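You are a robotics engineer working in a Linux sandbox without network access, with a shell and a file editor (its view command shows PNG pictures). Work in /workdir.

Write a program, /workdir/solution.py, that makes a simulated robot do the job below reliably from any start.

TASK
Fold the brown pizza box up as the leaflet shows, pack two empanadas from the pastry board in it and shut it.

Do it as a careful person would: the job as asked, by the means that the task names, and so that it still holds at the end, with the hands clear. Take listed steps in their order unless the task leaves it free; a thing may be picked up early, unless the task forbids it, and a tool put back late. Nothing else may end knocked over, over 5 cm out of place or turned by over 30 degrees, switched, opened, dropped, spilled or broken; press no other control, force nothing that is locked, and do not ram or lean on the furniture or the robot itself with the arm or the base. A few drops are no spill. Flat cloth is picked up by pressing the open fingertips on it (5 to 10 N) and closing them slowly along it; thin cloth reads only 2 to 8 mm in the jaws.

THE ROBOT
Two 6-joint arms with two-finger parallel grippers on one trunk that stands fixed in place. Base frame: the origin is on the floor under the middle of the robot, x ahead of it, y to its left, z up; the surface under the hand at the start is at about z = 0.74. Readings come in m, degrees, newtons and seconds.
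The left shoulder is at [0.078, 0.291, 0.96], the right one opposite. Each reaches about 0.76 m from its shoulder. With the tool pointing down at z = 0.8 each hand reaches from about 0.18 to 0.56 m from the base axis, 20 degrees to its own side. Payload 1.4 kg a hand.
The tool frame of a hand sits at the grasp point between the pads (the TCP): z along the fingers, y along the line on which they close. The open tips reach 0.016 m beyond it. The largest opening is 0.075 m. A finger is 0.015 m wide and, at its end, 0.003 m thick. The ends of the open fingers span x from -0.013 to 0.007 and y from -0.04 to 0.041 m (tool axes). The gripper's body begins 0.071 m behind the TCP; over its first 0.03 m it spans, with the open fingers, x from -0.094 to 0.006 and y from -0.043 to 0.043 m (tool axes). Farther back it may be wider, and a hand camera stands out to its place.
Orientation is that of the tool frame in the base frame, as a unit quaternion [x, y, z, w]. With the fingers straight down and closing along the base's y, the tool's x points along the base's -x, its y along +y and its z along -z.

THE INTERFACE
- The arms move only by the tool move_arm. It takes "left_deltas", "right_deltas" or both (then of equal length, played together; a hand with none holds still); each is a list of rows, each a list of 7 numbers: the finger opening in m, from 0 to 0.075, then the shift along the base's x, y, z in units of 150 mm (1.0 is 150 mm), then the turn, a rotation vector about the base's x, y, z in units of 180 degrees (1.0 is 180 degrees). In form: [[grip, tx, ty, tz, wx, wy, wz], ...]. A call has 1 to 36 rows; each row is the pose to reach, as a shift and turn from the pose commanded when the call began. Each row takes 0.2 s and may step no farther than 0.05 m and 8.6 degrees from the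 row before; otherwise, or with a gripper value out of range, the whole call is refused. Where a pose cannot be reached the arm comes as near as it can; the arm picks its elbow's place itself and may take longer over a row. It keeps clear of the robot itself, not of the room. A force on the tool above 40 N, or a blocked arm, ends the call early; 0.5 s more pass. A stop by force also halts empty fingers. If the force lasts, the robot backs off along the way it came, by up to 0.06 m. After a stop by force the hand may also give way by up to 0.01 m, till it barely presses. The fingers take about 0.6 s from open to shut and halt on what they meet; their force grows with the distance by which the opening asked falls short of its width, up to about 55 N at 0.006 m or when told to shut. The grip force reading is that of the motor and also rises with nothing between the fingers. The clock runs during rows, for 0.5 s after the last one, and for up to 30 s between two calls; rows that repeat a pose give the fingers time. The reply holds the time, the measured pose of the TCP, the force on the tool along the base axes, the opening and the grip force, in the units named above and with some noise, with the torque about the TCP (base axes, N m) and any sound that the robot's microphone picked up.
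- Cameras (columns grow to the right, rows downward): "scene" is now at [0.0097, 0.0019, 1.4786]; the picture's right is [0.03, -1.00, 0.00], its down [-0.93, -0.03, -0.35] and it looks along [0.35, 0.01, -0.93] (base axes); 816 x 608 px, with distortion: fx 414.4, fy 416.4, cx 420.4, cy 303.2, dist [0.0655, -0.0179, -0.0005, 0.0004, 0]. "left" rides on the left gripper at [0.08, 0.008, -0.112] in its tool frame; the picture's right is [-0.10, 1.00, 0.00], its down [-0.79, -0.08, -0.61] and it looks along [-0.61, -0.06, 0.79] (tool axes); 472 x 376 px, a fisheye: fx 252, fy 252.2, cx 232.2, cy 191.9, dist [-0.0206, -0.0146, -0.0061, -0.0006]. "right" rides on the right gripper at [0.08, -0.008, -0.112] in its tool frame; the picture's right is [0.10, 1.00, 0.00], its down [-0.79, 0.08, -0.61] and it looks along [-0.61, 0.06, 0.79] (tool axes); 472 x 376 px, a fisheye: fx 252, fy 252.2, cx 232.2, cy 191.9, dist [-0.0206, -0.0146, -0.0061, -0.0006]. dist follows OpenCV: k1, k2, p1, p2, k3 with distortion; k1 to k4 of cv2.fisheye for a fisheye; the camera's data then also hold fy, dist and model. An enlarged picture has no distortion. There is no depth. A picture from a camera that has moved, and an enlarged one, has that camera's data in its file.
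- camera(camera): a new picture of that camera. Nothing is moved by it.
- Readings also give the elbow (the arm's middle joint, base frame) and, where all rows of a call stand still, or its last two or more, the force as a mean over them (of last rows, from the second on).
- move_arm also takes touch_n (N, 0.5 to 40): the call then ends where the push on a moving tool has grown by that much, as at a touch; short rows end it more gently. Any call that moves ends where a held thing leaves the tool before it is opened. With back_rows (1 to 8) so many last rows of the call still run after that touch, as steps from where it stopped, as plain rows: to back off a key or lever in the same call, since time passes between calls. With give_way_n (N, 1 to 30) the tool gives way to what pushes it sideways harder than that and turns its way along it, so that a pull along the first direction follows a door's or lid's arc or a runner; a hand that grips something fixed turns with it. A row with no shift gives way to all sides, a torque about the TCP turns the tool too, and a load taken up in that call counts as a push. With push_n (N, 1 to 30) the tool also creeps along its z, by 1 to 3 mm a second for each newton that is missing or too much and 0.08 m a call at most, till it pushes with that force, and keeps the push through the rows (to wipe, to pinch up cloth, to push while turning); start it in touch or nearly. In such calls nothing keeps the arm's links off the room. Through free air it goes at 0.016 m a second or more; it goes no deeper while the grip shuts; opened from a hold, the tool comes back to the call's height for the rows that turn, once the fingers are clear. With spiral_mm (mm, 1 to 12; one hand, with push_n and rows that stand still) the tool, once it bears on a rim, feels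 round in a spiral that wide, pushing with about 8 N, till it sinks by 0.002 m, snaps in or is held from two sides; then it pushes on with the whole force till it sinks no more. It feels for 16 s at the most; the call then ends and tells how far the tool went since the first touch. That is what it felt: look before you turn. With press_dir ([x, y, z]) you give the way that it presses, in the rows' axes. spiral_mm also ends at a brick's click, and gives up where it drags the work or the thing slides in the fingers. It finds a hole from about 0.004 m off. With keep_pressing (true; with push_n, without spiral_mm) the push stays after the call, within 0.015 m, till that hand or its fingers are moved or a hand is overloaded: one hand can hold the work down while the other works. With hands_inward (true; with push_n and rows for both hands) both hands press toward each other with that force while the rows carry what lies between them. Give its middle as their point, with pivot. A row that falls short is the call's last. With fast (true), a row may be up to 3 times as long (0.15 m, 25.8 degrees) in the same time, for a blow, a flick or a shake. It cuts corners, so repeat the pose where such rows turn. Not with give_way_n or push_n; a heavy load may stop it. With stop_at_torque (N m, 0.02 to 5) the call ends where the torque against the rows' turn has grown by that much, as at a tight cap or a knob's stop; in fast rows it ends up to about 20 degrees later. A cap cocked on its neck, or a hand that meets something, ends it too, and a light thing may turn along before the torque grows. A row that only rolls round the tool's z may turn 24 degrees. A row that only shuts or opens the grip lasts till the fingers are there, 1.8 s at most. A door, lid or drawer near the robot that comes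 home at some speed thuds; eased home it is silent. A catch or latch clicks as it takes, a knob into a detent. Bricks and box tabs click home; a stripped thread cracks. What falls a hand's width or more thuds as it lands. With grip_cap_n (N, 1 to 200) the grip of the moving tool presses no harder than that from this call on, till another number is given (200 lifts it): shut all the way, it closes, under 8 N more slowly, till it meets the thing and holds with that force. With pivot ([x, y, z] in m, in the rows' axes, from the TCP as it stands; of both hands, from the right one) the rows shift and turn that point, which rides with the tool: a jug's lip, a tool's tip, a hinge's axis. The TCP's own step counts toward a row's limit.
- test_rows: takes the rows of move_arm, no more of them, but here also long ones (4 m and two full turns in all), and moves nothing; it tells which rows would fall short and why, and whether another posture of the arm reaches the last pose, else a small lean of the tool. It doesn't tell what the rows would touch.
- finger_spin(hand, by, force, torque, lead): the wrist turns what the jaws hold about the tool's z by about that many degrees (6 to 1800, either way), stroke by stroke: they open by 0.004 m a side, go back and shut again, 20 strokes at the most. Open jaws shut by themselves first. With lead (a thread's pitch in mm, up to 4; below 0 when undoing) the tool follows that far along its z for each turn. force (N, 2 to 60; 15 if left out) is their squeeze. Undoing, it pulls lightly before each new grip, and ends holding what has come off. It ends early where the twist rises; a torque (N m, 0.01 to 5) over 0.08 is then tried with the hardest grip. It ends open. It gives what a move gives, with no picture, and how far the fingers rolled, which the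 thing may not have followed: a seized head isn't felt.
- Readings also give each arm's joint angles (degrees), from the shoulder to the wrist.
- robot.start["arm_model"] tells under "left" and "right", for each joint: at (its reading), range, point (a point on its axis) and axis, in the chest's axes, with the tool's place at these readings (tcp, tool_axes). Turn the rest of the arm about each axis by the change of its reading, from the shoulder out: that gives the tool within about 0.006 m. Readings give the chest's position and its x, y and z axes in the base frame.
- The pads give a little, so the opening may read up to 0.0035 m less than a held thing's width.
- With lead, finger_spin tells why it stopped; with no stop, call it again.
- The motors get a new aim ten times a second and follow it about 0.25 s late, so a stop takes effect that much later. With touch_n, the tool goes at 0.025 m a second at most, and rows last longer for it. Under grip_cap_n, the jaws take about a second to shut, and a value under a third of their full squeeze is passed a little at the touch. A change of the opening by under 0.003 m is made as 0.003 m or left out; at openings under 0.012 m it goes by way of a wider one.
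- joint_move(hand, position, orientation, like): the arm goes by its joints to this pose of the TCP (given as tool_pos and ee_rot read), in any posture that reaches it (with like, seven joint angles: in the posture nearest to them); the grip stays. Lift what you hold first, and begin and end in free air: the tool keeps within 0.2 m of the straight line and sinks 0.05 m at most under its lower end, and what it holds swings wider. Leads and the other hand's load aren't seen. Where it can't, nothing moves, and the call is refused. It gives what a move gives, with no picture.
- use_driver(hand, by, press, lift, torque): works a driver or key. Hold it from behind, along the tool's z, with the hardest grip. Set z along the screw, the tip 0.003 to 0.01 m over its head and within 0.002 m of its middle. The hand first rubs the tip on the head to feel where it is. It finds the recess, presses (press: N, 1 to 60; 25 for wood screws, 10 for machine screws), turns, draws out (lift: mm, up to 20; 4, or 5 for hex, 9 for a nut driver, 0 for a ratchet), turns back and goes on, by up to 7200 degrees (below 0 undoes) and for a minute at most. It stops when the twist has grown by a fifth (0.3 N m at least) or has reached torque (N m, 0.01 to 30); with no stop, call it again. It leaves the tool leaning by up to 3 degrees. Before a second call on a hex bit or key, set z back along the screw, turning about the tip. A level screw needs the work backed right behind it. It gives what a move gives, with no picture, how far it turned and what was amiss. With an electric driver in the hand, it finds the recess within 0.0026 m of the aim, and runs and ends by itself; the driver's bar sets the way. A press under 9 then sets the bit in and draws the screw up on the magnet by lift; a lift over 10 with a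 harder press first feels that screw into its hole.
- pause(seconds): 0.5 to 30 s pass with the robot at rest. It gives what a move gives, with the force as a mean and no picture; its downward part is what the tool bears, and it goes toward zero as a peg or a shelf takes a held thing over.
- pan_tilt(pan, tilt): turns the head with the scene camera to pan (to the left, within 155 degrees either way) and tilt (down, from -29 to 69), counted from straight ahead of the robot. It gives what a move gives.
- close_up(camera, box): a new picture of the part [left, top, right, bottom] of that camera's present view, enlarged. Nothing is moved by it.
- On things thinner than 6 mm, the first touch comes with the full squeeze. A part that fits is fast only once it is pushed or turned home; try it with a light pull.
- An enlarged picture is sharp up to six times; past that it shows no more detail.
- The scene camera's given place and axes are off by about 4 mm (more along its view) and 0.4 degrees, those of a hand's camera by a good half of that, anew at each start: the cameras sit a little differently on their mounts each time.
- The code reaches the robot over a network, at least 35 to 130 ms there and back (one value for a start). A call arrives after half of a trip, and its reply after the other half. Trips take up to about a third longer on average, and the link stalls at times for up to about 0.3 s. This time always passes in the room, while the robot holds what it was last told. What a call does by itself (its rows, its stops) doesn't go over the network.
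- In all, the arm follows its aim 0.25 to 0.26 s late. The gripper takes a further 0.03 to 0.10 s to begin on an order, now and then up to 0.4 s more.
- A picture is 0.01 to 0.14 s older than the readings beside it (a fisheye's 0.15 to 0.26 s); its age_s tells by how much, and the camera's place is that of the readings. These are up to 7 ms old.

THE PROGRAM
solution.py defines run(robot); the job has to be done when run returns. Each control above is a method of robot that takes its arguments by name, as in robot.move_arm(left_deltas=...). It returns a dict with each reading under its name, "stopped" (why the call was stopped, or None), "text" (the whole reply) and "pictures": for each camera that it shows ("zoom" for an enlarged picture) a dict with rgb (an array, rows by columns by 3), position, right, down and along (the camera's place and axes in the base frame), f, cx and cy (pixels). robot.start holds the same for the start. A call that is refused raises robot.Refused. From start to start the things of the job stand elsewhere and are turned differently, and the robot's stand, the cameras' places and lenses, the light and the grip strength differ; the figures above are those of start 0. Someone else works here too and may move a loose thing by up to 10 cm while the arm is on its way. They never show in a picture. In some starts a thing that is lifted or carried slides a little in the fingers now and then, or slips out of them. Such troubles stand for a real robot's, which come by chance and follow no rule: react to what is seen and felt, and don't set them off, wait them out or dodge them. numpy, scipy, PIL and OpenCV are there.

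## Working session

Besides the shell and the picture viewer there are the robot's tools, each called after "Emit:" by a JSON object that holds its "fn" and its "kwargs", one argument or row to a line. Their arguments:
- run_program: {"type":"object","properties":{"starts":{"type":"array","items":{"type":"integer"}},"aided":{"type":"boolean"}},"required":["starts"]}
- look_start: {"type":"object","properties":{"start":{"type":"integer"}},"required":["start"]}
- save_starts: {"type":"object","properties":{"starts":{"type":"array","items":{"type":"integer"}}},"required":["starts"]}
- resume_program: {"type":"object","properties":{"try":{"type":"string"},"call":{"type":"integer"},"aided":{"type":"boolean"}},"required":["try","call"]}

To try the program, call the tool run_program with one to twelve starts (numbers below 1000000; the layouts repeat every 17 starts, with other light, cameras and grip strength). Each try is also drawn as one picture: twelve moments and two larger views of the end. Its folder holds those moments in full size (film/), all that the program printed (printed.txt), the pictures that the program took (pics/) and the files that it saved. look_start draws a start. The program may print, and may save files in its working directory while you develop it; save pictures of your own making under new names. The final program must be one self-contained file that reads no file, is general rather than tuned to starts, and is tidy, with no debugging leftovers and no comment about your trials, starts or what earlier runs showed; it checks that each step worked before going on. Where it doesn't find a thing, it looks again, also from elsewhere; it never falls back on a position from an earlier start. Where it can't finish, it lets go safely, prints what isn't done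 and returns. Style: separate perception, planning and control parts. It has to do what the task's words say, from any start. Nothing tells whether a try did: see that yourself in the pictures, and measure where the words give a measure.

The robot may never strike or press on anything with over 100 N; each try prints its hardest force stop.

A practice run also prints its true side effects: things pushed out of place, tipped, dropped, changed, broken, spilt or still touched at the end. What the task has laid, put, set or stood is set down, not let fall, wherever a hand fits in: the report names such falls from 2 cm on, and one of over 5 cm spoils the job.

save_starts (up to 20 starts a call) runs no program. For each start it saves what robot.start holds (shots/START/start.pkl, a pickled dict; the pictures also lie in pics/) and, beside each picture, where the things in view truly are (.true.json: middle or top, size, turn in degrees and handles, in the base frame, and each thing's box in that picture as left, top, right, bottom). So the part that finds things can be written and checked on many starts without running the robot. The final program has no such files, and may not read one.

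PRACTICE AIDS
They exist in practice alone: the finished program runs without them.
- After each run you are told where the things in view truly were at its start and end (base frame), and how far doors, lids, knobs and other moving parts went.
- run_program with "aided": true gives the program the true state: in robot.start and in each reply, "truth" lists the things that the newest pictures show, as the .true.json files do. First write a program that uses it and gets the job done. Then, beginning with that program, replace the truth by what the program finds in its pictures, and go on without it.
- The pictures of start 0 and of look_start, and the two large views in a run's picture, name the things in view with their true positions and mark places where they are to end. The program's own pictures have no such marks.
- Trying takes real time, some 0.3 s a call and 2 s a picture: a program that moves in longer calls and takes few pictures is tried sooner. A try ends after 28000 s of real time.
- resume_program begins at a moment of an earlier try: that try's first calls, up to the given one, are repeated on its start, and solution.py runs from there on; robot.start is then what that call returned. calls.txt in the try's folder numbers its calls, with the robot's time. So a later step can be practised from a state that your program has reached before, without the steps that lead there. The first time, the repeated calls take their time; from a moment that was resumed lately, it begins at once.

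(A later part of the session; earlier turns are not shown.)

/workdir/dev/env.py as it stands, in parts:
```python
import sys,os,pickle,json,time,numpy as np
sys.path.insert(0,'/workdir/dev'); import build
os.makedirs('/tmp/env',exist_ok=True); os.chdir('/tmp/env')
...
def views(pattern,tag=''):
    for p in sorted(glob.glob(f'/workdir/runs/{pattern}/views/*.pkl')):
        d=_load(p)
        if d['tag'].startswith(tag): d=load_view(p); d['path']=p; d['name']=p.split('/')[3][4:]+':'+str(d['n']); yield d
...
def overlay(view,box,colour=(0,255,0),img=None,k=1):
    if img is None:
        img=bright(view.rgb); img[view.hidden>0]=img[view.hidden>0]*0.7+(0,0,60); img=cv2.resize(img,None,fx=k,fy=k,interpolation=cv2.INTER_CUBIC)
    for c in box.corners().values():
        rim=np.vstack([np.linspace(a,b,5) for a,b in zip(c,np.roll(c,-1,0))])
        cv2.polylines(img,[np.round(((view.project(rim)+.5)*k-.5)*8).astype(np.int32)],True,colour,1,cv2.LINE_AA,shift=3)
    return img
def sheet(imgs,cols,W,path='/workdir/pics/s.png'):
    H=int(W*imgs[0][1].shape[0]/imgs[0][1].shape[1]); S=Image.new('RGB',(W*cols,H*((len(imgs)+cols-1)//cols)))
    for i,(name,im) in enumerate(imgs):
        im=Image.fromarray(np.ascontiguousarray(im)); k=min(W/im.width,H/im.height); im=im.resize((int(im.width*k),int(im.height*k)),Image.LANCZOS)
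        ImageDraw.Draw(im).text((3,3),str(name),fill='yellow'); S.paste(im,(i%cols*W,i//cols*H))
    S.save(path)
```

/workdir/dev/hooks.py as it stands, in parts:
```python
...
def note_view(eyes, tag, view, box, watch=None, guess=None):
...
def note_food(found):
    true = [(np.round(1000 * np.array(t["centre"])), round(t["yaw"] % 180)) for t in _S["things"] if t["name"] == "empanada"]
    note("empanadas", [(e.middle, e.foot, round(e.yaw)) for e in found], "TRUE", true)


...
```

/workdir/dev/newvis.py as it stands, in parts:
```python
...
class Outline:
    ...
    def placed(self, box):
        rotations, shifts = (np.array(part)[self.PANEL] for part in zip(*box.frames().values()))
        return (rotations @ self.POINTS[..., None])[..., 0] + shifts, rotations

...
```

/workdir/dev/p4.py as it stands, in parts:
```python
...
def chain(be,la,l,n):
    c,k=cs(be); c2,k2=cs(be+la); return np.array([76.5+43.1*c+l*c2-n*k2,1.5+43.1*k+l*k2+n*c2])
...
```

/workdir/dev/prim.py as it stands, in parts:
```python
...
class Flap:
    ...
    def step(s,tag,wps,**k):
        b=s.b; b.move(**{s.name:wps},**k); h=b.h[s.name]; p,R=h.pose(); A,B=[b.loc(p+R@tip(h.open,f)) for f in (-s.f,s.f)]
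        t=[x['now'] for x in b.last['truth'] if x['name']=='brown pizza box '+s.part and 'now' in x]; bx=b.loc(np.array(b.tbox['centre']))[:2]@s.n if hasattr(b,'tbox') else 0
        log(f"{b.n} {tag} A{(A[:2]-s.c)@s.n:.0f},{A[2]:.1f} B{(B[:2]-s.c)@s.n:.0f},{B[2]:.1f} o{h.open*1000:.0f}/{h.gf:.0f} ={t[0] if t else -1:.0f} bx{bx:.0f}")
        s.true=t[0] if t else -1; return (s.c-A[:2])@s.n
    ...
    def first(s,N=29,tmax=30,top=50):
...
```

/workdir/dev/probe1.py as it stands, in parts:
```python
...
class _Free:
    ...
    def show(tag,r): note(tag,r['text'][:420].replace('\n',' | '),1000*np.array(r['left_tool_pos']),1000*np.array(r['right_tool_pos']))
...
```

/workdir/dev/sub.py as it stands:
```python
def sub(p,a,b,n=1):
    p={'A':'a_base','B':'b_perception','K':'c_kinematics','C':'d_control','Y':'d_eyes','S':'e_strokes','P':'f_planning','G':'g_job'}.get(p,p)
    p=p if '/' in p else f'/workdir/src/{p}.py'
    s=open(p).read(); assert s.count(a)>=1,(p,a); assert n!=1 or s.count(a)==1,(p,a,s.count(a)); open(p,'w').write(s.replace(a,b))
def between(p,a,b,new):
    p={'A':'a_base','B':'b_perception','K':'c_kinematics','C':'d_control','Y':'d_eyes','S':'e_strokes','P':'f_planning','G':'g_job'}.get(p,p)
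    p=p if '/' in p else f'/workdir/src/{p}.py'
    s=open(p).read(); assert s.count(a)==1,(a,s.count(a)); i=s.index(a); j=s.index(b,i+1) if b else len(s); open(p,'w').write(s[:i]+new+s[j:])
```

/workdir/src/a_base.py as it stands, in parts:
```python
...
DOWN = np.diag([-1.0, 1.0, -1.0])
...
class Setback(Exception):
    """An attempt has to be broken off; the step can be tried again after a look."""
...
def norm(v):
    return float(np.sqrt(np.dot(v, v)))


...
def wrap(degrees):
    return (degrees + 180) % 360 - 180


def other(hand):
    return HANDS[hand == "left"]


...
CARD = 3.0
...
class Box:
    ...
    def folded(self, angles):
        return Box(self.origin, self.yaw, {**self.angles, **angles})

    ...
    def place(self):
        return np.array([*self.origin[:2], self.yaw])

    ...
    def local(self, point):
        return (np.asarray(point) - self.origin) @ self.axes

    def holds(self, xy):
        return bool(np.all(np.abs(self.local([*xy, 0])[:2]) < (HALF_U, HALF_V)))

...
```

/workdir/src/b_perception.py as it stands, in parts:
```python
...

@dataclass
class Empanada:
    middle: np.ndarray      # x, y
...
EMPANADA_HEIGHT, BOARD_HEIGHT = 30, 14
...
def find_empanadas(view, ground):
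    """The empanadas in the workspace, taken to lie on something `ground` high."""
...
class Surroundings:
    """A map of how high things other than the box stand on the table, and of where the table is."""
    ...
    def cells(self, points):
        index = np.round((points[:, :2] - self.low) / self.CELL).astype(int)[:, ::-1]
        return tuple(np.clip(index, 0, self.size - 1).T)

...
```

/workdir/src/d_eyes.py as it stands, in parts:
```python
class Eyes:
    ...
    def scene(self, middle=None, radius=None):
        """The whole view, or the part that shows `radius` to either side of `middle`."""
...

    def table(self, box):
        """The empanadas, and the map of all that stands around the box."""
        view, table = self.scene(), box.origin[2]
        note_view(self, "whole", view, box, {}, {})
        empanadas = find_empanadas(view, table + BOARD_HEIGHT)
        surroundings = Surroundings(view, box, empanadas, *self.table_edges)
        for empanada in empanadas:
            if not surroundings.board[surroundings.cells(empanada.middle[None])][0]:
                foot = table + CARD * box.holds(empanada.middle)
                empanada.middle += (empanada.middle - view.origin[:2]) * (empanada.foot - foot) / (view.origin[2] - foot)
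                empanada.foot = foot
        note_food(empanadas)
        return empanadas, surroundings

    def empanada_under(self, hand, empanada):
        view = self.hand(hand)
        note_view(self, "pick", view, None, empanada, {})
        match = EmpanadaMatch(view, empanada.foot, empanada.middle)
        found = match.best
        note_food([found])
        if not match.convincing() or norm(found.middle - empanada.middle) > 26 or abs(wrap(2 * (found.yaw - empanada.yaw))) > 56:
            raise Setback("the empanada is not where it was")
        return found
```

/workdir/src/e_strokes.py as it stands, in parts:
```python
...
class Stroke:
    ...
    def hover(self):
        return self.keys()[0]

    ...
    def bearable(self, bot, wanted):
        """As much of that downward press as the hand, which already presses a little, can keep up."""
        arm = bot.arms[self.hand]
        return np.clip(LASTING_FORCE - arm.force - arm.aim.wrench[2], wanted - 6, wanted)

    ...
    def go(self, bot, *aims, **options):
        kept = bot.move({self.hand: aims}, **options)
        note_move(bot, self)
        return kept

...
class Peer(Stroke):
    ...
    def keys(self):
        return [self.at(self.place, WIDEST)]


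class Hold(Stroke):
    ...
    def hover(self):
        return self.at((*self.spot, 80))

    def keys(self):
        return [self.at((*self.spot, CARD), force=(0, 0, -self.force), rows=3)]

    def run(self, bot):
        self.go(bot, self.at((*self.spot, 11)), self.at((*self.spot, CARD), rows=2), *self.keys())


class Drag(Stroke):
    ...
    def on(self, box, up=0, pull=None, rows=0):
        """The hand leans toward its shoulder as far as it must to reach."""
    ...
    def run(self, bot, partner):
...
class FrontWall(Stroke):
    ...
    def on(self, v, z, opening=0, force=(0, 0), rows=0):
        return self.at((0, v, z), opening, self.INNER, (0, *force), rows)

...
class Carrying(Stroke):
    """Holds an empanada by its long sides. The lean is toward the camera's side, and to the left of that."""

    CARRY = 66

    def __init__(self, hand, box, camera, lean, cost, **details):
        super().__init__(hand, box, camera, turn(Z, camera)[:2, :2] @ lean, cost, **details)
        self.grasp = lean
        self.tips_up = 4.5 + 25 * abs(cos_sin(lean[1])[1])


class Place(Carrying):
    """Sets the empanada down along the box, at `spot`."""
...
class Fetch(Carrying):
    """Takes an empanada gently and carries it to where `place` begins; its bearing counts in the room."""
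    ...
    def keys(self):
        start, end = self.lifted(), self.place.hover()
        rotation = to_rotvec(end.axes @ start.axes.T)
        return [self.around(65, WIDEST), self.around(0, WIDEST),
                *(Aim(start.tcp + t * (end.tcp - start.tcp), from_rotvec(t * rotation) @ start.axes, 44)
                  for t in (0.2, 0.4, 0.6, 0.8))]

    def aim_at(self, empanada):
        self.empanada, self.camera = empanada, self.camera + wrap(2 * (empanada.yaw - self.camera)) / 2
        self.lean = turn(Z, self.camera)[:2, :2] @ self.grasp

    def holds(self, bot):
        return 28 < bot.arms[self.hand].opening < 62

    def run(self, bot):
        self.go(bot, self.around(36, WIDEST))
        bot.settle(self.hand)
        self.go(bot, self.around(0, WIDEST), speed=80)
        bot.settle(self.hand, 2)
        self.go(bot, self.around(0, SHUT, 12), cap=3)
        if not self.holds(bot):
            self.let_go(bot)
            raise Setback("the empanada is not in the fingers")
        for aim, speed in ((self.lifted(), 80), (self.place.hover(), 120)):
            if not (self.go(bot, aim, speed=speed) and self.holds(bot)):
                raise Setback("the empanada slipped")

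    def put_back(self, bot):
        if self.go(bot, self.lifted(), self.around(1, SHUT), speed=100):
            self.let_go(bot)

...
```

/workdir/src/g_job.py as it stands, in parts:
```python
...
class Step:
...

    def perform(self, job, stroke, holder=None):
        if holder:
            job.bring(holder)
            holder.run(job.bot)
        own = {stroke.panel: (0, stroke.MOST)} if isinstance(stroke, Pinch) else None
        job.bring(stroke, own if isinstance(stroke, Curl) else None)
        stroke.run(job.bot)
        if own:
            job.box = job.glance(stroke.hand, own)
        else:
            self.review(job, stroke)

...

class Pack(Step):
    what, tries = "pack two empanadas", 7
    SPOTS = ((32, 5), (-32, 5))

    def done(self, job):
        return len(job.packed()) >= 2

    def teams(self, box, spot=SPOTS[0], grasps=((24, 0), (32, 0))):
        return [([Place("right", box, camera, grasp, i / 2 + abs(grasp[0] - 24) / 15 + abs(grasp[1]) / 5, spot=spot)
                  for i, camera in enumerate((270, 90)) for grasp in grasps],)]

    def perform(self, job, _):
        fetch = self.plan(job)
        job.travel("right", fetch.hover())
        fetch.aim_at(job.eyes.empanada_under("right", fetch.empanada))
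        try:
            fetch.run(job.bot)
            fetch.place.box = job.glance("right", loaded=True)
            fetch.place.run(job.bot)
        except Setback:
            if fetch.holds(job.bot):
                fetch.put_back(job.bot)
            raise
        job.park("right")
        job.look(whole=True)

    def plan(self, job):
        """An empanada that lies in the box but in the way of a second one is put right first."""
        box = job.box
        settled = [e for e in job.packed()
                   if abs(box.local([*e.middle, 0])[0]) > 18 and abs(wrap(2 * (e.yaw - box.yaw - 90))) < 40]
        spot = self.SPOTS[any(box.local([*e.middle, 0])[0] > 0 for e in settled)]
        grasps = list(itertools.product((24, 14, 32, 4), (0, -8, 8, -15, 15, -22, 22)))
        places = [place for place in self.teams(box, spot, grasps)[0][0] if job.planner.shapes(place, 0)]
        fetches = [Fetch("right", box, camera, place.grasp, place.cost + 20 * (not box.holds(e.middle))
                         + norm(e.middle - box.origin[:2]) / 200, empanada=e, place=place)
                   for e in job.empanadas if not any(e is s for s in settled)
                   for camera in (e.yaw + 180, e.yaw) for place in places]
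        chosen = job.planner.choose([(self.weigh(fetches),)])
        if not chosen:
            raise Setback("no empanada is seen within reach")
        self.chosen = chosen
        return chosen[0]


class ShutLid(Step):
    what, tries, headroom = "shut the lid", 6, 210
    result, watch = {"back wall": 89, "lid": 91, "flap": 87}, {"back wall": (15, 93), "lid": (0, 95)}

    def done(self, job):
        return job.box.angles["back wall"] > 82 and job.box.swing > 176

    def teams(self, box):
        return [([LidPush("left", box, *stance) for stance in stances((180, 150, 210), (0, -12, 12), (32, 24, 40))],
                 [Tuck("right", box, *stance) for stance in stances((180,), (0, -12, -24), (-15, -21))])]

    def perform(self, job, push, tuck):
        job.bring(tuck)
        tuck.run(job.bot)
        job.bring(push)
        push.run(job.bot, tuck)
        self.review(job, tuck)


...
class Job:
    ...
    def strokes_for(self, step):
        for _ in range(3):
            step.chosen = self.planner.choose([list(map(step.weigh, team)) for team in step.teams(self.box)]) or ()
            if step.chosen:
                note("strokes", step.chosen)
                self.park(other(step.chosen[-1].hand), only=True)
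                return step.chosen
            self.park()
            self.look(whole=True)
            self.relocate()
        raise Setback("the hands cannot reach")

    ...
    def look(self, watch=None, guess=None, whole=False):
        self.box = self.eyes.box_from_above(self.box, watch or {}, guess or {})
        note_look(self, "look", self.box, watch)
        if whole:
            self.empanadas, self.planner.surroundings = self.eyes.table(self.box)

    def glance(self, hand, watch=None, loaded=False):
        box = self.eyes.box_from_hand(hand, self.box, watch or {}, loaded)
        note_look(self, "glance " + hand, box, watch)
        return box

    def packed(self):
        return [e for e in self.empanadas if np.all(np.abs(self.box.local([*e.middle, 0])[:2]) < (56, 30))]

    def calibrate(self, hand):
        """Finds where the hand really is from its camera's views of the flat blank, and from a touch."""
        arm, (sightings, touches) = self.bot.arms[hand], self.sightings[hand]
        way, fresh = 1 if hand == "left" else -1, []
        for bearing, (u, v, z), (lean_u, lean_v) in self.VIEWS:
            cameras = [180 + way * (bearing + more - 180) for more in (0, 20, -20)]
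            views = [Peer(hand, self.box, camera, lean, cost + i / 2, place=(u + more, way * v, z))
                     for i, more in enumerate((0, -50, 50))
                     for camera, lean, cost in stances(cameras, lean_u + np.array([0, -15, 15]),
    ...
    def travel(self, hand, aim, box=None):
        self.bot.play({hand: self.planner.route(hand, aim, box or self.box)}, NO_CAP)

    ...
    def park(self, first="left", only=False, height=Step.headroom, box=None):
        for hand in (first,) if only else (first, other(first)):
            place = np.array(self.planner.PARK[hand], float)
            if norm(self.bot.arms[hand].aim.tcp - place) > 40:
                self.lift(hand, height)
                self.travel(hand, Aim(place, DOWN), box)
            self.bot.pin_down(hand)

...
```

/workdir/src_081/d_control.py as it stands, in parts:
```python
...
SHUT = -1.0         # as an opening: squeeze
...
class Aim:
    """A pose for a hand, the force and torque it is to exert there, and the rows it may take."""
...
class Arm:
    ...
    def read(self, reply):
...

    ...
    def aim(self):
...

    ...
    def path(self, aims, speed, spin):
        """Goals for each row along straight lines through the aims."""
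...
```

```bash
cd /workdir && cat > /tmp/ed.py <<'EOF'
import sys; sys.path.insert(0,'/workdir/dev')
from sub import *
between('G','class Pack(Step):','class ShutLid','''class Pack(Step):
    """The farther empanada goes first, to the box's far half: there the hand has room to lean toward the robot."""

    what, tries = "pack two empanadas", 9
    GRASPS = tuple(itertools.product((24, 14, 32, 4), (0, -8, 8, -15, 15, -22, 22)))
    loose, inside = (), ()      # the empanadas that are still to be moved, and those in the box with their u

    def done(self, job):
        return sum(bool(np.all(np.abs(job.box.local([*e.middle, 0])[:2]) < (58, 30))) for e in job.empanadas) >= 2

    def teams(self, box, grasps=((24, 0), (32, 0))):
        def places(empanada):
            u = -32 if any(u > 0 for e, u in self.inside if e is not empanada) else 32
            return [Place("right", box, camera, grasp, i / 2 + abs(grasp[0] - 24) / 15 + abs(grasp[1]) / 5, spot=(u, 5))
                    for i, camera in enumerate((270, 90)) for grasp in grasps]

        fetches = [Fetch("right", box, camera, place.grasp, place.cost + 7 * i, empanada=e, place=place)
                   for i, e in enumerate(self.loose) for camera in (e.yaw + 180, e.yaw) for place in places(e)]
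        return [(fetches or places(None),)]

    def choose(self, job):
        """An empanada that lies in the box but in the way of a second one is put right first."""
        box = job.box
        if len(job.empanadas) < 2:
            job.search_empanadas()
        self.inside = [(e, box.local([*e.middle, 0])[0]) for e in job.empanadas if box.holds(e.middle)]
        settled = [e for e, u in self.inside if 18 < abs(u) < 58 and abs(box.local([*e.middle, 0])[1]) < 30
                   and abs(wrap(2 * (e.yaw - box.yaw - 90))) < 40]
        self.loose = sorted((e for e in job.empanadas if e not in settled),
                            key=lambda e: (not box.holds(e.middle), -norm(e.middle - job.bot.arms["right"].chain.base[:2])))
        if not self.loose:
            raise Setback("no empanada is seen")
        return job.planner.choose([list(map(self.weigh, team)) for team in self.teams(box, self.GRASPS)])

    def perform(self, job, fetch):
        job.travel("right", fetch.hover())
        fetch.aim_at(job.eyes.empanada_under("right", fetch.empanada))
        try:
            fetch.run(job.bot)
            fetch.place.box = job.glance("right", loaded=True)
            fetch.place.run(job.bot)
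        except Setback:
            if fetch.holds(job.bot):
                fetch.put_back(job.bot)
            raise
        job.park("right")
        job.look(whole=True)


''')
sub('G','''    def perform(self, job, stroke, holder=None):
        if holder:''','''    def choose(self, job):
        return job.planner.choose([list(map(self.weigh, team)) for team in self.teams(job.box)])

    def perform(self, job, stroke, holder=None):
        if holder:''')
sub('G','step.chosen = self.planner.choose([list(map(step.weigh, team)) for team in step.teams(self.box)]) or ()','step.chosen = step.choose(self) or ()')
between('G','    def packed(self):','    def calibrate','''    def search_empanadas(self):
        """Looks over the table with each hand's camera for what the head's camera does not show."""
        for hand, y in (("right", -200), ("right", -20), ("left", 150)):
            if len(self.empanadas) < 2:
                self.park(other(hand), only=True)
                self.travel(hand, Aim(np.array([400, y, 1010.0]), DOWN))
                self.empanadas += [e for e in self.eyes.empanadas(self.eyes.hand(hand), self.box, self.planner.surroundings)
                                   if all(norm(e.middle - known.middle) > 40 for known in self.empanadas)]

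''')
between('Y','    def table(self, box):','    def empanada_under','''    def table(self, box):
        """The empanadas, and the map of all that stands around the box."""
        view = self.scene()
        note_view(self, "whole", view, box, {}, {})
        found = find_empanadas(view, box.origin[2] + BOARD_HEIGHT)
        surroundings = Surroundings(view, box, found, *self.table_edges)
        return self.empanadas(view, box, surroundings, found), surroundings

    def empanadas(self, view, box, surroundings, found=None):
        """The empanadas in a view, each at the height of what it lies on."""
        table = box.origin[2]
        found = found or find_empanadas(view, table + BOARD_HEIGHT)
        for empanada in found:
            if not surroundings.board[surroundings.cells(empanada.middle[None])][0]:
                foot = table + CARD * box.holds(empanada.middle)
                empanada.middle += (empanada.middle - view.origin[:2]) * (empanada.foot - foot) / (view.origin[2] - foot)
                empanada.foot = foot
        note_food(found)
        return found

''')
sub('B','@dataclass\nclass Empanada','@dataclass(eq=False)\nclass Empanada')
sub('S','CARRY = 66','CARRY = 80')
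sub('S','''                  for t in (0.2, 0.4, 0.6, 0.8))]''','''                  for t in (0, 0.2, 0.4, 0.6, 0.8)), *self.place.keys()]''')
sub('S','''        return 28 < bot.arms[self.hand].opening < 62''','''        arm = bot.arms[self.hand]
        return arm.aim.opening == SHUT and 28 < arm.opening < 62''')
sub('S','self.go(bot, aim, speed=speed) and self.holds(bot)','self.go(bot, aim, speed=speed, cap=4) and self.holds(bot)')
EOF
python3 /tmp/ed.py; cat > /tmp/t.py <<'EOF'
exec(open('/workdir/dev/env.py').read())
imgs=[]
for d in views('083*',''):
    print(d['name'],d['tag'],d['box'].place,d['watch'],d['guess'],d['tbox'])
    b=d['box']
    if d['n']>940: b=b.placed(*d['tbox'][:3]+(-8.7,-6.1,0.2)).folded(d['truth'])
    if d['tag'] in('scene','tuck'): imgs.append((d['name'],overlay(d['view'],b)))
sheet(imgs[:4],2,700)
EOF
python3 /tmp/t.py; python3 dev/lg.py 083_start50 890 960 | cut -c1-200
```

```text
start50:893 right [367.7 157.9  -1.6] {} {} [376. 165.  -2.   0.]
start50:898 left [367.7 157.9  -1.6] {} {} [376. 165.  -2.   0.]
start50:915 tuck [368.2 159.7  -1.4] {} {} [377. 163.  -3.   0.]
start50:942 scene [367.7 157.9  -1.6] {'back wall': (15, 93), 'lid': (0, 95)} {'back wall': 89, 'lid': 91, 'flap': 87} [374. 148.  -2.   0.]
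start50:944 scene [620.  106.   -1.6] {'back wall': (15, 93), 'lid': (0, 95)} {'back wall': 89, 'lid': 91, 'flap': 87} [374. 148.  -2.   0.]
== 083_start50
890 STEP shut the lid box [367.7 157.9 -1.6] BW=35 FBE=88 FFE=88 FS=90 FW=91 FL=46 W=89 IW=96 NBE=88 NFE=88 NS=90 NW=91 WT=83 TRUE BW=34 FBE=86 FFE=90 FS=89 FW=91 FL=37 W=89 IW=91 NBE=86 NFE=90 
890 strokes (LidPush(left, 180, [0 32]), Tuck(right, 180, [0 -15]))
893 GLANCE RIGHT [368.2 159.7 -1.4] err[-7.8 -5.3 0.6]
895 Tuck r [1.3 -83.6 34.3] > [0 -82 32] F [0 0 0] R10 o0 |376,165,-2
898 GLANCE LEFT [366.1 159.2 -2.4] err[-9.9 -5.8 -0.4]
900 LidPush l [-0.7 239 83.3] > [0 239 83] F [0 0 0] R4 o0 |376,165,-2
902 LidPush l [-3.2 5.6 135.4] > [0 4 136] F [0 -1 -1] R3 o0 BW=91 FL=39 L=36 NBE=90 |376,164,-2 tilt1.0
904 LidPush l [-1.8 -21.6 105.5] > [0 -23 106] F [0 -1 -1] R4 o0 L=56 |377,163,-3
906 LidPush l [-0.1 23.6 73.7] > [0 27 70] F [0 1 -2] R6 o0 FBE=90 L=58 |377,163,-3
908 LidPush l [0.2 24.5 71.5] > [0 27 70] F [0 0 -3] R5 o0 L=60 |377,163,-3
910 LidPush l [0.3 24.4 69.7] > [0 27 70] F [0 0 -4] R5 o0 L=62 |377,163,-3
912 Tuck r [2.8 -95.5 73.1] > [0 -97 70] F [0 0 0] R10 o0 FL=36 |377,163,-3
917 Tuck r [0.5 -88.6 65.8] > [0 -79 69] F [0 1 0] R14 o0 BW=89 FL=44 L=64 NBE=89 |377,163,-3
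917 LidPush l [0.3 26.4 68.8] > [0 27 70] F [0 -1 -4] R6 o0 |377,163,-3
919 Tuck r [0.3 -79 53.3] > [0 -66 60] F [0 2 0] R15 o0 BW=85 FBE=89 FL=70 L=67 |377,163,-3
919 LidPush l [-0.1 27.6 68.9] > [0 27 70] F [0 -2 -4] R7 o0 |377,163,-3
921 Tuck r [0.5 -64.5 46.6] > [0 -55 54] F [0 3 0] R16 o0 FL=98 |377,163,-3
921 LidPush l [-0.1 28 68.9] > [0 27 70] F [0 -2 -5] R9 o0 |377,163,-3
923 Tuck r [0.8 -60.3 47.8] > [0 -54 54] F [0 4 0] R13 o0 FL=105 |377,163,-3
923 LidPush l [0.1 28.3 69] > [0 27 70] F [0 -3 -5] R8 o0 |377,163,-3
925 Tuck r [1 -57.8 47.7] > [0 -54 54] F [0 5 0] R18 o0 FL=109 |377,163,-3
925 LidPush l [0.1 28.4 69.1] > [0 27 70] F [0 -3 -5] R9 o0 |377,163,-3
927 Tuck r [2.3 -59.3 43.4] > [0 -56 50] F [0 5 0] R10 o0 BW=84 FL=107 L=71 |377,163,-3
927 LidPush l [0 28.5 66.3] > [0 24 62] F [0 -3 -5] R14 o0 |377,163,-3
929 Tuck r [1.9 -63.5 36.1] > [0 -59 50] F [0 5 0] R13 o0 BW=85 FL=103 L=74 |377,163,-3
929 LidPush l [0.4 26.5 63.3] > [0 22 55] F [0 -3 -9] R19 o0 |377,163,-3
931 Tuck r [1.4 -66 33.2] > [0 -63 50] F [0 5 0] R13 o0 FW=90 FL=102 L=78 |377,163,-3
931 LidPush l [0.9 24.8 59.9] > [0 22 52] F [0 -3 -13] R21 o0 |377,163,-3
933 Tuck r [7.3 -100.8 74.1] > [0 -110 70] F [0 0 0] R10 o0 BW=87 FS=90 FL=84 L=95 |374,148,-2
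935 LidPush l [-0.3 12.3 43.9] > [0 22 48] F [0 -3 -16] R15 o0 |374,148,-2
937 LidPush l [0.6 17.9 110] > [0 23 107] F [0 0 0] R4 o0 |374,148,-2
942 lost ((0.9971469583109283), (1.0)) [-28.8 -13.1 19.6]
944 LOOK [622 117.5 -5.2] BW:28/87! L:2/95! err[248 -30.5 -3.2]
944 END TRUE BW=87 FBE=89 FFE=90 FS=90 FW=90 FL=84 W=89 IW=91 L=95 NBE=89 NFE=90 NS=90 NW=89 WT=88 |374,148,-2
```

View /workdir/pics/s.png

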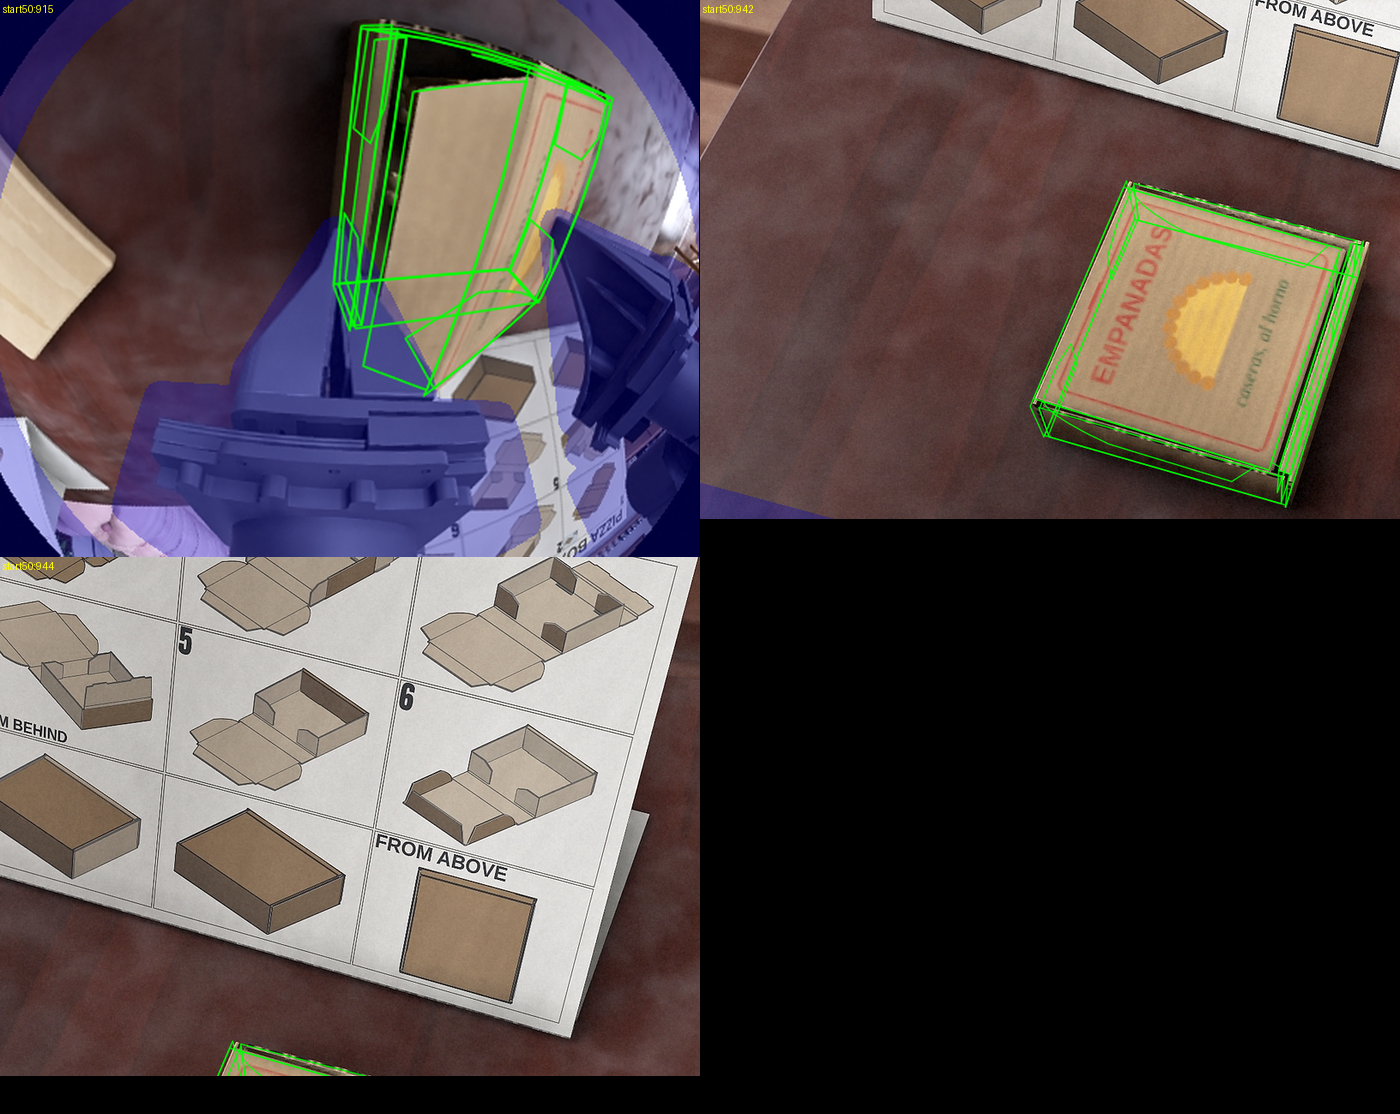

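```bash
cd /workdir && cat dev/newvis.py dev/v2.py; time python3 dev/v2.py scene 2>&1 | tail -30
```

```text
def _rim_samples(step=4):
    """Points along the flat blank's outer edge and its creases: (panel, point, the way out of the panel, is a crease)."""
    edges = [(None, np.multiply(a, (sign, 1)), np.multiply(b, (sign, 1)), sign)
             for run in OUTLINE for a, b in zip(run, run[1:]) for sign in (1, -1)]
    edges += [(name, *panel.corners[:2, :2], 1) for name, panel in PANELS.items() if panel.parent]
    samples = []
    for hinged, a, b, sign in edges:
        length = norm(b - a)
        out = -PANELS[hinged].outward[:2] if hinged else sign * (b - a)[::-1] * (1, -1) / length
        for d in np.arange(2 + step / 2, length - 2, step) if length > 7 else ():
            point = a + d * (b - a) / length
            inside = [((point - 4 * out) @ panel.normals.T - panel.offsets).max() for panel in PANELS.values()]
            samples.append((np.argmin(inside), (*point, CARD / 2), (*out, 0), hinged is not None))
    return [np.array(column) for column in zip(*samples)]


class Outline:
    """Fits a view's camera, and some of the box's creases, to where the card stands against the dark table."""

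    PANEL, POINTS, OUT, CREASE = _rim_samples()

    def __init__(self, view, nearest):
        self.view, self.nearest = view, nearest
        self.image = np.sqrt(cv2.GaussianBlur(view.rgb[..., 1].astype(np.float32), (0, 0), 0.7) + 4)
        self.hidden = view.hidden.astype(np.float32)

    def placed(self, box):
        rotations, shifts = (np.array(part)[self.PANEL] for part in zip(*box.frames().values()))
        return (rotations @ self.POINTS[..., None])[..., 0] + shifts, rotations

    def samples(self, view, box):
        """Which of the points are on the outline; for each, the step to the visible rim and the way out across it."""
        points, rotations = self.placed(box)
        out, across, rays = (rotations @ self.OUT[..., None])[..., 0], rotations[..., 2], points - view.origin
        away = np.cross(np.cross(across, out), rays)
        away /= np.linalg.norm(away, axis=1)[:, None]
        covered = (draw_box(view, box) > 0).astype(np.float32)
        free = [sample(covered, view.project(points[:, None] + np.outer((4, 8), sign)[None] * away[:, None])).max(1) < 0.5
                for sign in (1, -1)]
        away[free[1]] *= -1
        ground = points + 10 * away + rays * ((box.origin[2] - points[:, 2]) / np.minimum(rays[:, 2], -1))[:, None]
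        lit = self.CREASE | (out[:, 2] > LIT)       # a cut edge that faces sideways is as dark as the table
        face = np.sign(np.where(lit, (across * away).sum(1), -(across * rays).sum(1))) * np.where(lit & ~self.CREASE & ((out * rays).sum(1) < 0), LF, 1)
        return (free[0] != free[1]) & (ground[:, 0] > self.nearest), across * face[:, None] * CARD / 2, away

    def edges(self, at, out, reach):
        """The steepest drop in brightness along each line, and whether it is one."""
        steps = np.arange(-reach - 1, reach + 1.1, 0.5)
        lines = at[:, None] + steps[:, None] * out[:, None]
        profile = sum(sample(self.image, lines + k * out[:, None, ::-1] * (1, -1)) for k in (-1, 0, 1)) / 3
        drop, steps = profile[:, :-4] - profile[:, 4:], steps[2:-2]
        peak = np.clip(np.argmax(drop * (1 - 0.3 * np.abs(steps) / reach), 1), 1, len(steps) - 2)
        a, b, c = (drop[np.arange(len(peak)), peak + k] for k in (-1, 0, 1))
        offset = steps[peak] + 0.5 * np.clip(0.5 * (a - c) / np.minimum(a - 2 * b + c, -1e-6), -1, 1)
        return at + offset[:, None] * out, (b > 0.8) & (sample(self.hidden, lines, border=1).max(1) < 0.01)

    def fit(self, box, middle, firm=0, creases=(), reaches=(10, 7, 4, 3, 2)):
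        """The camera's turn about `middle` and its shift, the box with those creases, and how many points agree.

        `firm` holds the camera to its height and tilt.
        """
        def state(x):
            rotation = from_rotvec(x[3:6] / 200)
            return (self.view.moved(rotation, middle + x[:3] - rotation @ middle),
                    box.folded({name: box.angles[name] + more for name, more in zip(creases, x[6:])}))

        def misfit(x):
            view, folded = state(x)
            return np.r_[((found - view.project(self.placed(folded)[0] + to_rim)) * out).sum(1)[usable], weights * x]

        x, weights = np.zeros(6 + len(creases)), 0.01 + firm * np.r_[0.1, 0.1, 1, 1, 1, 0.1, [PW] * len(creases)]
        for reach in reaches:
            view, folded = state(x)
            usable, to_rim, away = self.samples(view, folded)
            rim = self.placed(folded)[0] + to_rim
            at = view.project(rim)
            out = view.project(rim + away) - at
            out /= np.linalg.norm(out, axis=1)[:, None] + 1e-9
            found, sharp = self.edges(at, out, reach)
            usable &= sharp
            x = least_squares(misfit, x, loss="cauchy", f_scale=max(0.3, reach / 8), max_nfev=12).x if not firm else irls(misfit, x, max(0.4, reach / 8))
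        self.dbg = (found[usable], misfit(x)[:-len(x)], state(x), usable)
        return x[3:6] / 200, x[:3], state(x)[1], int((np.abs(misfit(x)[:-len(x)]) < 1).sum())


def irls(misfit, x, scale):
    """Least squares that discounts the outliers among all but the last misfits, which hold x itself back."""
    start, step = misfit(x), np.zeros(len(x))
    slopes = np.array([(misfit(x + 0.1 * unit) - start) / 0.1 for unit in np.eye(len(x))]).T
    for _ in range(6):
        weights = 1 / np.hypot(1, (start + slopes @ step) / scale)
        weights[-len(x):] = 1
        step = np.linalg.lstsq(slopes * weights[:, None], -start * weights, rcond=None)[0]
    return x + step

LIT, PW, LF = 0.3, 0.1, 1
def draw_box(view, box):
    m = BoxMatch.__new__(BoxMatch); m.view, m.line = view, 1
    return m.draw(box)
exec(open('/workdir/dev/env.py').read()); exec(open('/workdir/dev/newvis.py').read())
import collections
rows=[r for r in pickle.load(open('/workdir/dev/vindex.pkl','rb')) if r['watch'] and r['tag'] in sys.argv[1].split(',') and r['path'].split('/')[3][:3]>='081']
if len(sys.argv)>2: exec(sys.argv[2])
cache_p='/tmp/coarse.pkl'; cache=_load(cache_p) if os.path.exists(cache_p) else {}
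S=collections.defaultdict(list); t0=time.time()
for r in rows:
    d=load_view(r['path']); v,box,watch=d['view'],d['box'],d['watch']
    if r['path'] not in cache:
        m=BoxMatch(v,box); cache[r['path']]=max((fit_box([m],s,watch) for s in ([box,box.folded(d['guess'])] if d['guess'] else [box])),key=m.score)
    f=cache[r['path']]
    o=Outline(v,150); rot,sh,g,n=o.fit(f,f.point((0,60,0)),globals().get('FIRM',1) * (1 if v.fisheye else 3),list(watch),(5,3,2,2))
    for k in watch:
        t=d['truth'].get(k)
        if t is None: continue
        S[(k.split()[-1] if 'wall' not in k else k,0 if t<23 else 1 if t<65 else 2)].append((f.angles[k]-t,g.angles[k]-t,r['path'][14:].replace('/views/',':')[:-4],n))
_dump(cache,cache_p)
for k,e in sorted(S.items()):
    a=np.array([x[:2] for x in e]); w=sorted(e,key=lambda x:-abs(x[1]))[:2]
    print(k,len(e),'coarse %.1f±%.1f'%(a[:,0].mean(),a[:,0].std()),'fine %.1f±%.1f'%(a[:,1].mean(),a[:,1].std()),[(x[2],round(x[1]),x[3]) for x in w])
print(time.time()-t0)
('back wall', 1) 35 coarse -2.4±5.4 fine -1.9±3.3 [('081_start50:1117', -12, 167), ('081_start45:1160', -10, 148)]
('back wall', 2) 2 coarse -60.3±1.0 fine -60.0±1.3 [('083_start50:942', -61, 7), ('083_start50:944', -59, 64)]
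('ear', 0) 46 coarse 0.2±0.8 fine -0.1±0.6 [('081_start36:304', 1, 247), ('081_start45:297', 1, 261)]
('ear', 2) 32 coarse 0.9±1.0 fine 0.8±1.3 [('081_start35:337', 3, 217), ('081_start39:495', -3, 256)]
('flap', 2) 3 coarse 0.1±0.6 fine 0.6±0.2 [('081_start44:797', 1, 177), ('081_start50:732', 1, 136)]
('front wall', 0) 6 coarse 1.5±1.8 fine 3.0±1.8 [('081_start41:777', 6, 141), ('081_start41:690', 4, 146)]
('front wall', 1) 1 coarse 11.4±0.0 fine 10.2±0.0 [('081_start41:607', 10, 167)]
('front wall', 2) 8 coarse 0.5±1.0 fine -1.9±0.8 [('081_start39:648', -4, 280), ('081_start45:518', -2, 236)]
('inner wall', 0) 7 coarse 14.7±12.1 fine 14.8±11.2 [('081_start41:1034', 33, 180), ('081_start41:777', 23, 141)]
('inner wall', 2) 8 coarse 7.8±2.8 fine 7.4±2.9 [('081_start45:518', 12, 236), ('081_start50:550', 11, 205)]
('lid', 0) 35 coarse 3.8±6.2 fine 2.2±3.8 [('081_start50:1117', 15, 167), ('081_start45:1160', 12, 148)]
('lid', 2) 2 coarse -94.7±0.8 fine -94.2±1.2 [('083_start50:942', -95, 7), ('083_start50:944', -93, 64)]
('side', 0) 2 coarse -0.3±0.8 fine -0.4±0.0 [('081_start35:231', 0, 222), ('081_start39:156', 0, 294)]
('side', 1) 3 coarse -1.0±0.2 fine -0.1±0.1 [('081_start45:253', 0, 260), ('081_start36:265', 0, 254)]
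('side', 2) 64 coarse 0.5±1.0 fine 0.9±1.9 [('081_start44:439', -5, 262), ('081_start36:452', 4, 247)]
('wall top', 1) 7 coarse -25.3±12.0 fine -25.1±12.1 [('081_start41:607', -46, 167), ('081_start41:1034', -36, 180)]
('wall top', 2) 8 coarse 2.6±4.8 fine 2.2±4.6 [('081_start38:593', 9, 210), ('081_start35:554', -7, 169)]
('wing', 0) 3 coarse 3.0±1.8 fine 3.4±1.8 [('081_start45:681', 5, 176), ('082_start50:668', 4, 159)]
('wing', 1) 61 coarse 2.2±4.0 fine 1.8±3.7 [('081_start50:1032', 17, 115), ('081_start50:907', 10, 126)]
138.20871591567993
real	2m19.073s
user	2m18.329s
sys	0m0.778s
```

```bash
cd /workdir && grep -h "STEP fold the front" runs/081*/log.txt | sed 's/.*TRUE//' | tr ' ' '\n' | grep -E "^(W|WT|IW|NS|FS)=|^\|" | paste -sd' ' | sed 's/|[^ ]* /\n/g' | head -40 | paste -sd';'; grep -h "STEP raise" runs/081*/log.txt | awk '{s=$6; sub(/.*TRUE/,""); print s, $0}' | sed -E 's/ [NF][BF]E=[-0-9]+//g; s/\|.*//' | paste -sd';'; python3 dev/lg.py 082_start50 | cut -c1-200 | head -40
```

```text
FS=85 NS=85 ;FS=86 IW=-1 NS=84 WT=1 ;FS=86 IW=3 NS=84 WT=2 ;FS=86 IW=8 NS=84 WT=2 ;FS=86 NS=84 ;FS=86 IW=6 NS=84 WT=1 ;FS=87 NS=87 ;FS=87 NS=87 WT=1 ;FS=86 IW=4 NS=87 ;FS=86 IW=5 NS=87 ;FS=83 NS=88 ;FS=83 IW=-0 NS=88 WT=1 ;FS=83 IW=0 NS=88 WT=2 ;FS=83 IW=4 NS=88 WT=1 ;FS=83 IW=9 NS=88 ;FS=82 NS=82 ;FS=82 IW=3 NS=82 WT=2 ;FS=82 W=-1 IW=4 NS=82 WT=1 ;FS=82 IW=5 NS=82 WT=2 ;FS=81 W=53 IW=12 NS=78 WT=53 ;FS=81 W=14 IW=8 NS=80 WT=44 ;FS=81 W=14 IW=10 NS=82 WT=44 ;FS=81 W=14 IW=10 NS=82 WT=44 ;FS=81 W=18 IW=8 NS=82 WT=44 ;FS=81 W=13 IW=10 NS=82 WT=44 ;FS=85 NS=82 WT=0 ;FS=85 NS=82 WT=2 ;FS=85 IW=1 NS=82 WT=4 ;FS=85 IW=2 NS=82 WT=5 ;FS=85 IW=3 NS=82 WT=5 ;FS=85 IW=5 NS=82 WT=4 ;FS=88 NS=86 ;FS=88 IW=10 NS=86 WT=1 ;FS=86 NS=87 WT=1 ;FS=86 IW=2 NS=87 WT=3 ;FS=86 IW=4 NS=87 WT=3 ;FS=86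 IW=5 NS=87 WT=4 |386,169,-4
far   ;far  FS=7 ;near  FS=89 ;near  FS=89 NS=14 ;near  FS=89 NS=14 ;near  FS=89 NS=24 ;far   ;far  FS=15 ;near  FS=85 ;near  FS=85 NS=16 ;near  FS=85 NS=51 ;far   ;far  FS=12 ;near  FS=86 ;near  FS=86 NS=8 ;near  FS=86 NS=70 ;far   ;far  FS=8 ;far  FS=13 ;near  FS=82 ;near  FS=81 NS=12 ;near  FS=81 NS=50 ;far   ;far  FS=10 ;near  FS=82 ;near  FS=82 NS=14 ;far   ;far  FS=12 ;near  FS=84 ;near  FS=84 NS=15 ;far   ;far  FS=12 ;near  FS=87 ;near  FS=87 NS=14 ;near  FS=87 NS=53 ;far   ;far  FS=13 ;near  FS=86 ;near  FS=85 NS=14 
== 082_start50
492 fold front wall over a: FrontWallR+HoldL W:90/? WT:84/? IW:106/?;
557 bend lid's far wing up: FirstLiftL FW:24/20;
575 bend lid's far wing up: CurlL FW:19/20; FW:23/26;
595 bend lid's far wing up: CurlL FW:24/26; FW:28/30;
617 bend lid's far wing up: CurlL FW:24/30!; FW:85/91!;
643 bend lid's near wing u: FirstLiftL SB@644( posture of the arm reaches the last pose)) NW:6/0!;
648 bend lid's near wing u: FirstLiftL NW:14/20;
664 bend lid's near wing u: CurlL SB@665( posture of the arm reaches the last pose)) NW:22/20;
669 bend lid's near wing u: CurlL NW:30/20!; NW:35/32;
689 bend lid's near wing u: CurlL NW:34/32; NW:90/91;
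713 bend lid's flap up: FirstLiftL FL:20/18;
729 bend lid's flap up: CurlL FL:17/18; FL:30/30;
747 bend lid's flap up: CurlL FL:29/30; FL:35/46!;
765 crease back wall: RaiseLidL+HoldR BW:30/35 L:0/-0;
798 pack two empanadas: PlaceR SB@801(empanadas the empanada is not where it was)
805 pack two empanadas: PlaceR
843 pack two empanadas: PlaceR SB@846(empanadas the empanada is not where it was)
850 pack two empanadas: PlaceR
890 pack two empanadas: PlaceR SB@890(empanadas no empanada is seen within reach)
892 pack two empanadas: PlaceR SB@892(empanadas no empanada is seen within reach)
894 pack two empanadas: PlaceR SB@894(empanadas no empanada is seen within reach) GAVE@896 END@896 TRUE BW=34 FBE=86 FFE=90 FS=89 FW=91 FL=37 W=89 IW=91 NBE=86 NFE=90 NS=89 NW=90 WT=88 |376,165,-2
```

```bash
cd /workdir && grep -h "SETBACK" runs/081*/log.txt runs/082*/log.txt | grep -v "pack two\|shut the" | cut -c1-330 | head -14; grep -A3 "SETBACK raise" runs/081_start36/log.txt | cut -c1-300| head -5; grep -B12 "SETBACK raise" runs/081_start36/log.txt | cut -c1-150; grep -h "FirstLift r" runs/081_start44/log.txt runs/081_start45/log.txt | cut -c1-140 | tail -21
```

```text
224 287s SETBACK raise the near side right hand would fall short: row 4, 5 (row 4: the arm would meet the robot's body; short by 0.007 m and 0.0 degrees; no clear posture reaches the last pose from here; it does with the tool turned by [-14.0, 4.0, 3.0] degrees about the base axes)
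483 674s SETBACK straighten the near side no free way for the right hand
557 754s SETBACK fold the front wall over and click its tabs in stopped in row 2 (right hand): the force on the tool passed its limit at 57 N (the readings are from after the stop); the commanded pose is now the measured one
745 992s SETBACK bend the lid's flap up the box is not where it was
265 349s SETBACK raise the near side right hand would fall short: row 5, 6 (row 5: the arm would meet the other arm; short by 0.003 m and 0.0 degrees; no clear posture reaches the last pose from here; it does with the tool turned by [1.0, -14.0, -4.0] degrees about the base axes)
151 189s SETBACK raise the far side the left hand cannot reach
360 470s SETBACK raise the near side right hand would fall short: row 7, 8, 9, 10, 11, 12, 13 (row 7: the arm would meet the other arm; short by 0.01 m and 0.0 degrees; no clear posture reaches the last pose from here; it does with the tool turned by [3.0, -14.0, -4.0] degrees about the base axes)
636 846s SETBACK fold the front wall over and click its tabs in stopped in row 2 (right hand): the force on the tool passed its limit at 53 N (the readings are from after the stop); the commanded pose is now the measured one
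588 788s SETBACK fold the front wall over and click its tabs in stopped in row 2 (right hand): the force on the tool passed its limit at 52 N (the readings are from after the stop); the commanded pose is now the measured one
794 1049s SETBACK bend the lid's flap up the box is not where it was
242 317s SETBACK raise the near side right hand would fall short: row 1, 2, 3, 4, 5, 6 (row 1: the arm would meet the other arm; short by 0.005 m and 1.0 degrees; no clear posture reaches the last pose from here; it does with the tool turned by [3.0, -13.0, -7.0] degrees about the base axes)
287 363s SETBACK raise the near side right hand would fall short: row 11, 12, 13 (row 11: the arm would meet the other arm; short by 0.015 m and 0.0 degrees; no clear posture reaches the last pose from here; it does with the tool turned by [2.0, -14.0, -4.0] degrees about the base axes)
507 666s SETBACK fold the front wall over and click its tabs in stopped in row 2 (right hand): the force on the tool passed its limit at 66 N (the readings are from after the stop); the commanded pose is now the measured one
676 897s SETBACK bend the lid's near wing up left hand would fall short: row 2 (row 2: the arm would meet the robot's body; short by 0.005 m and 2.0 degrees; another posture of the arm reaches the last pose)
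447 600s    FirstLift r tip [ -10.3 -135.3   13.4] goal [ -15 -137    8] F [0 0 0] R3 o75  |390,90,6
453 605s    FirstLift r tip [ -16.2 -139.6    1.5] goal [ -15 -143    1] F [  0   0 -12] R10 o64  |390,87,6
455 612s    FirstLift r tip [ -18.4 -139.2   -1. ] goal [ -15 -140    2] F [  0   0 -27] R30 o60 WT=1 |390,86,6
458 616s    FirstLift r tip [ -16.7 -141.1   14.5] goal [ -15 -135   16] F [  0   0 -27] R30 o43 IW=30 WT=6 |390,86,6
460 620s    FirstLift r tip [-17.1 -53.8  68.8] goal [-15 -55  75] F [0 0 0] R13 o75 IW=10 WT=1 |391,89,5
```

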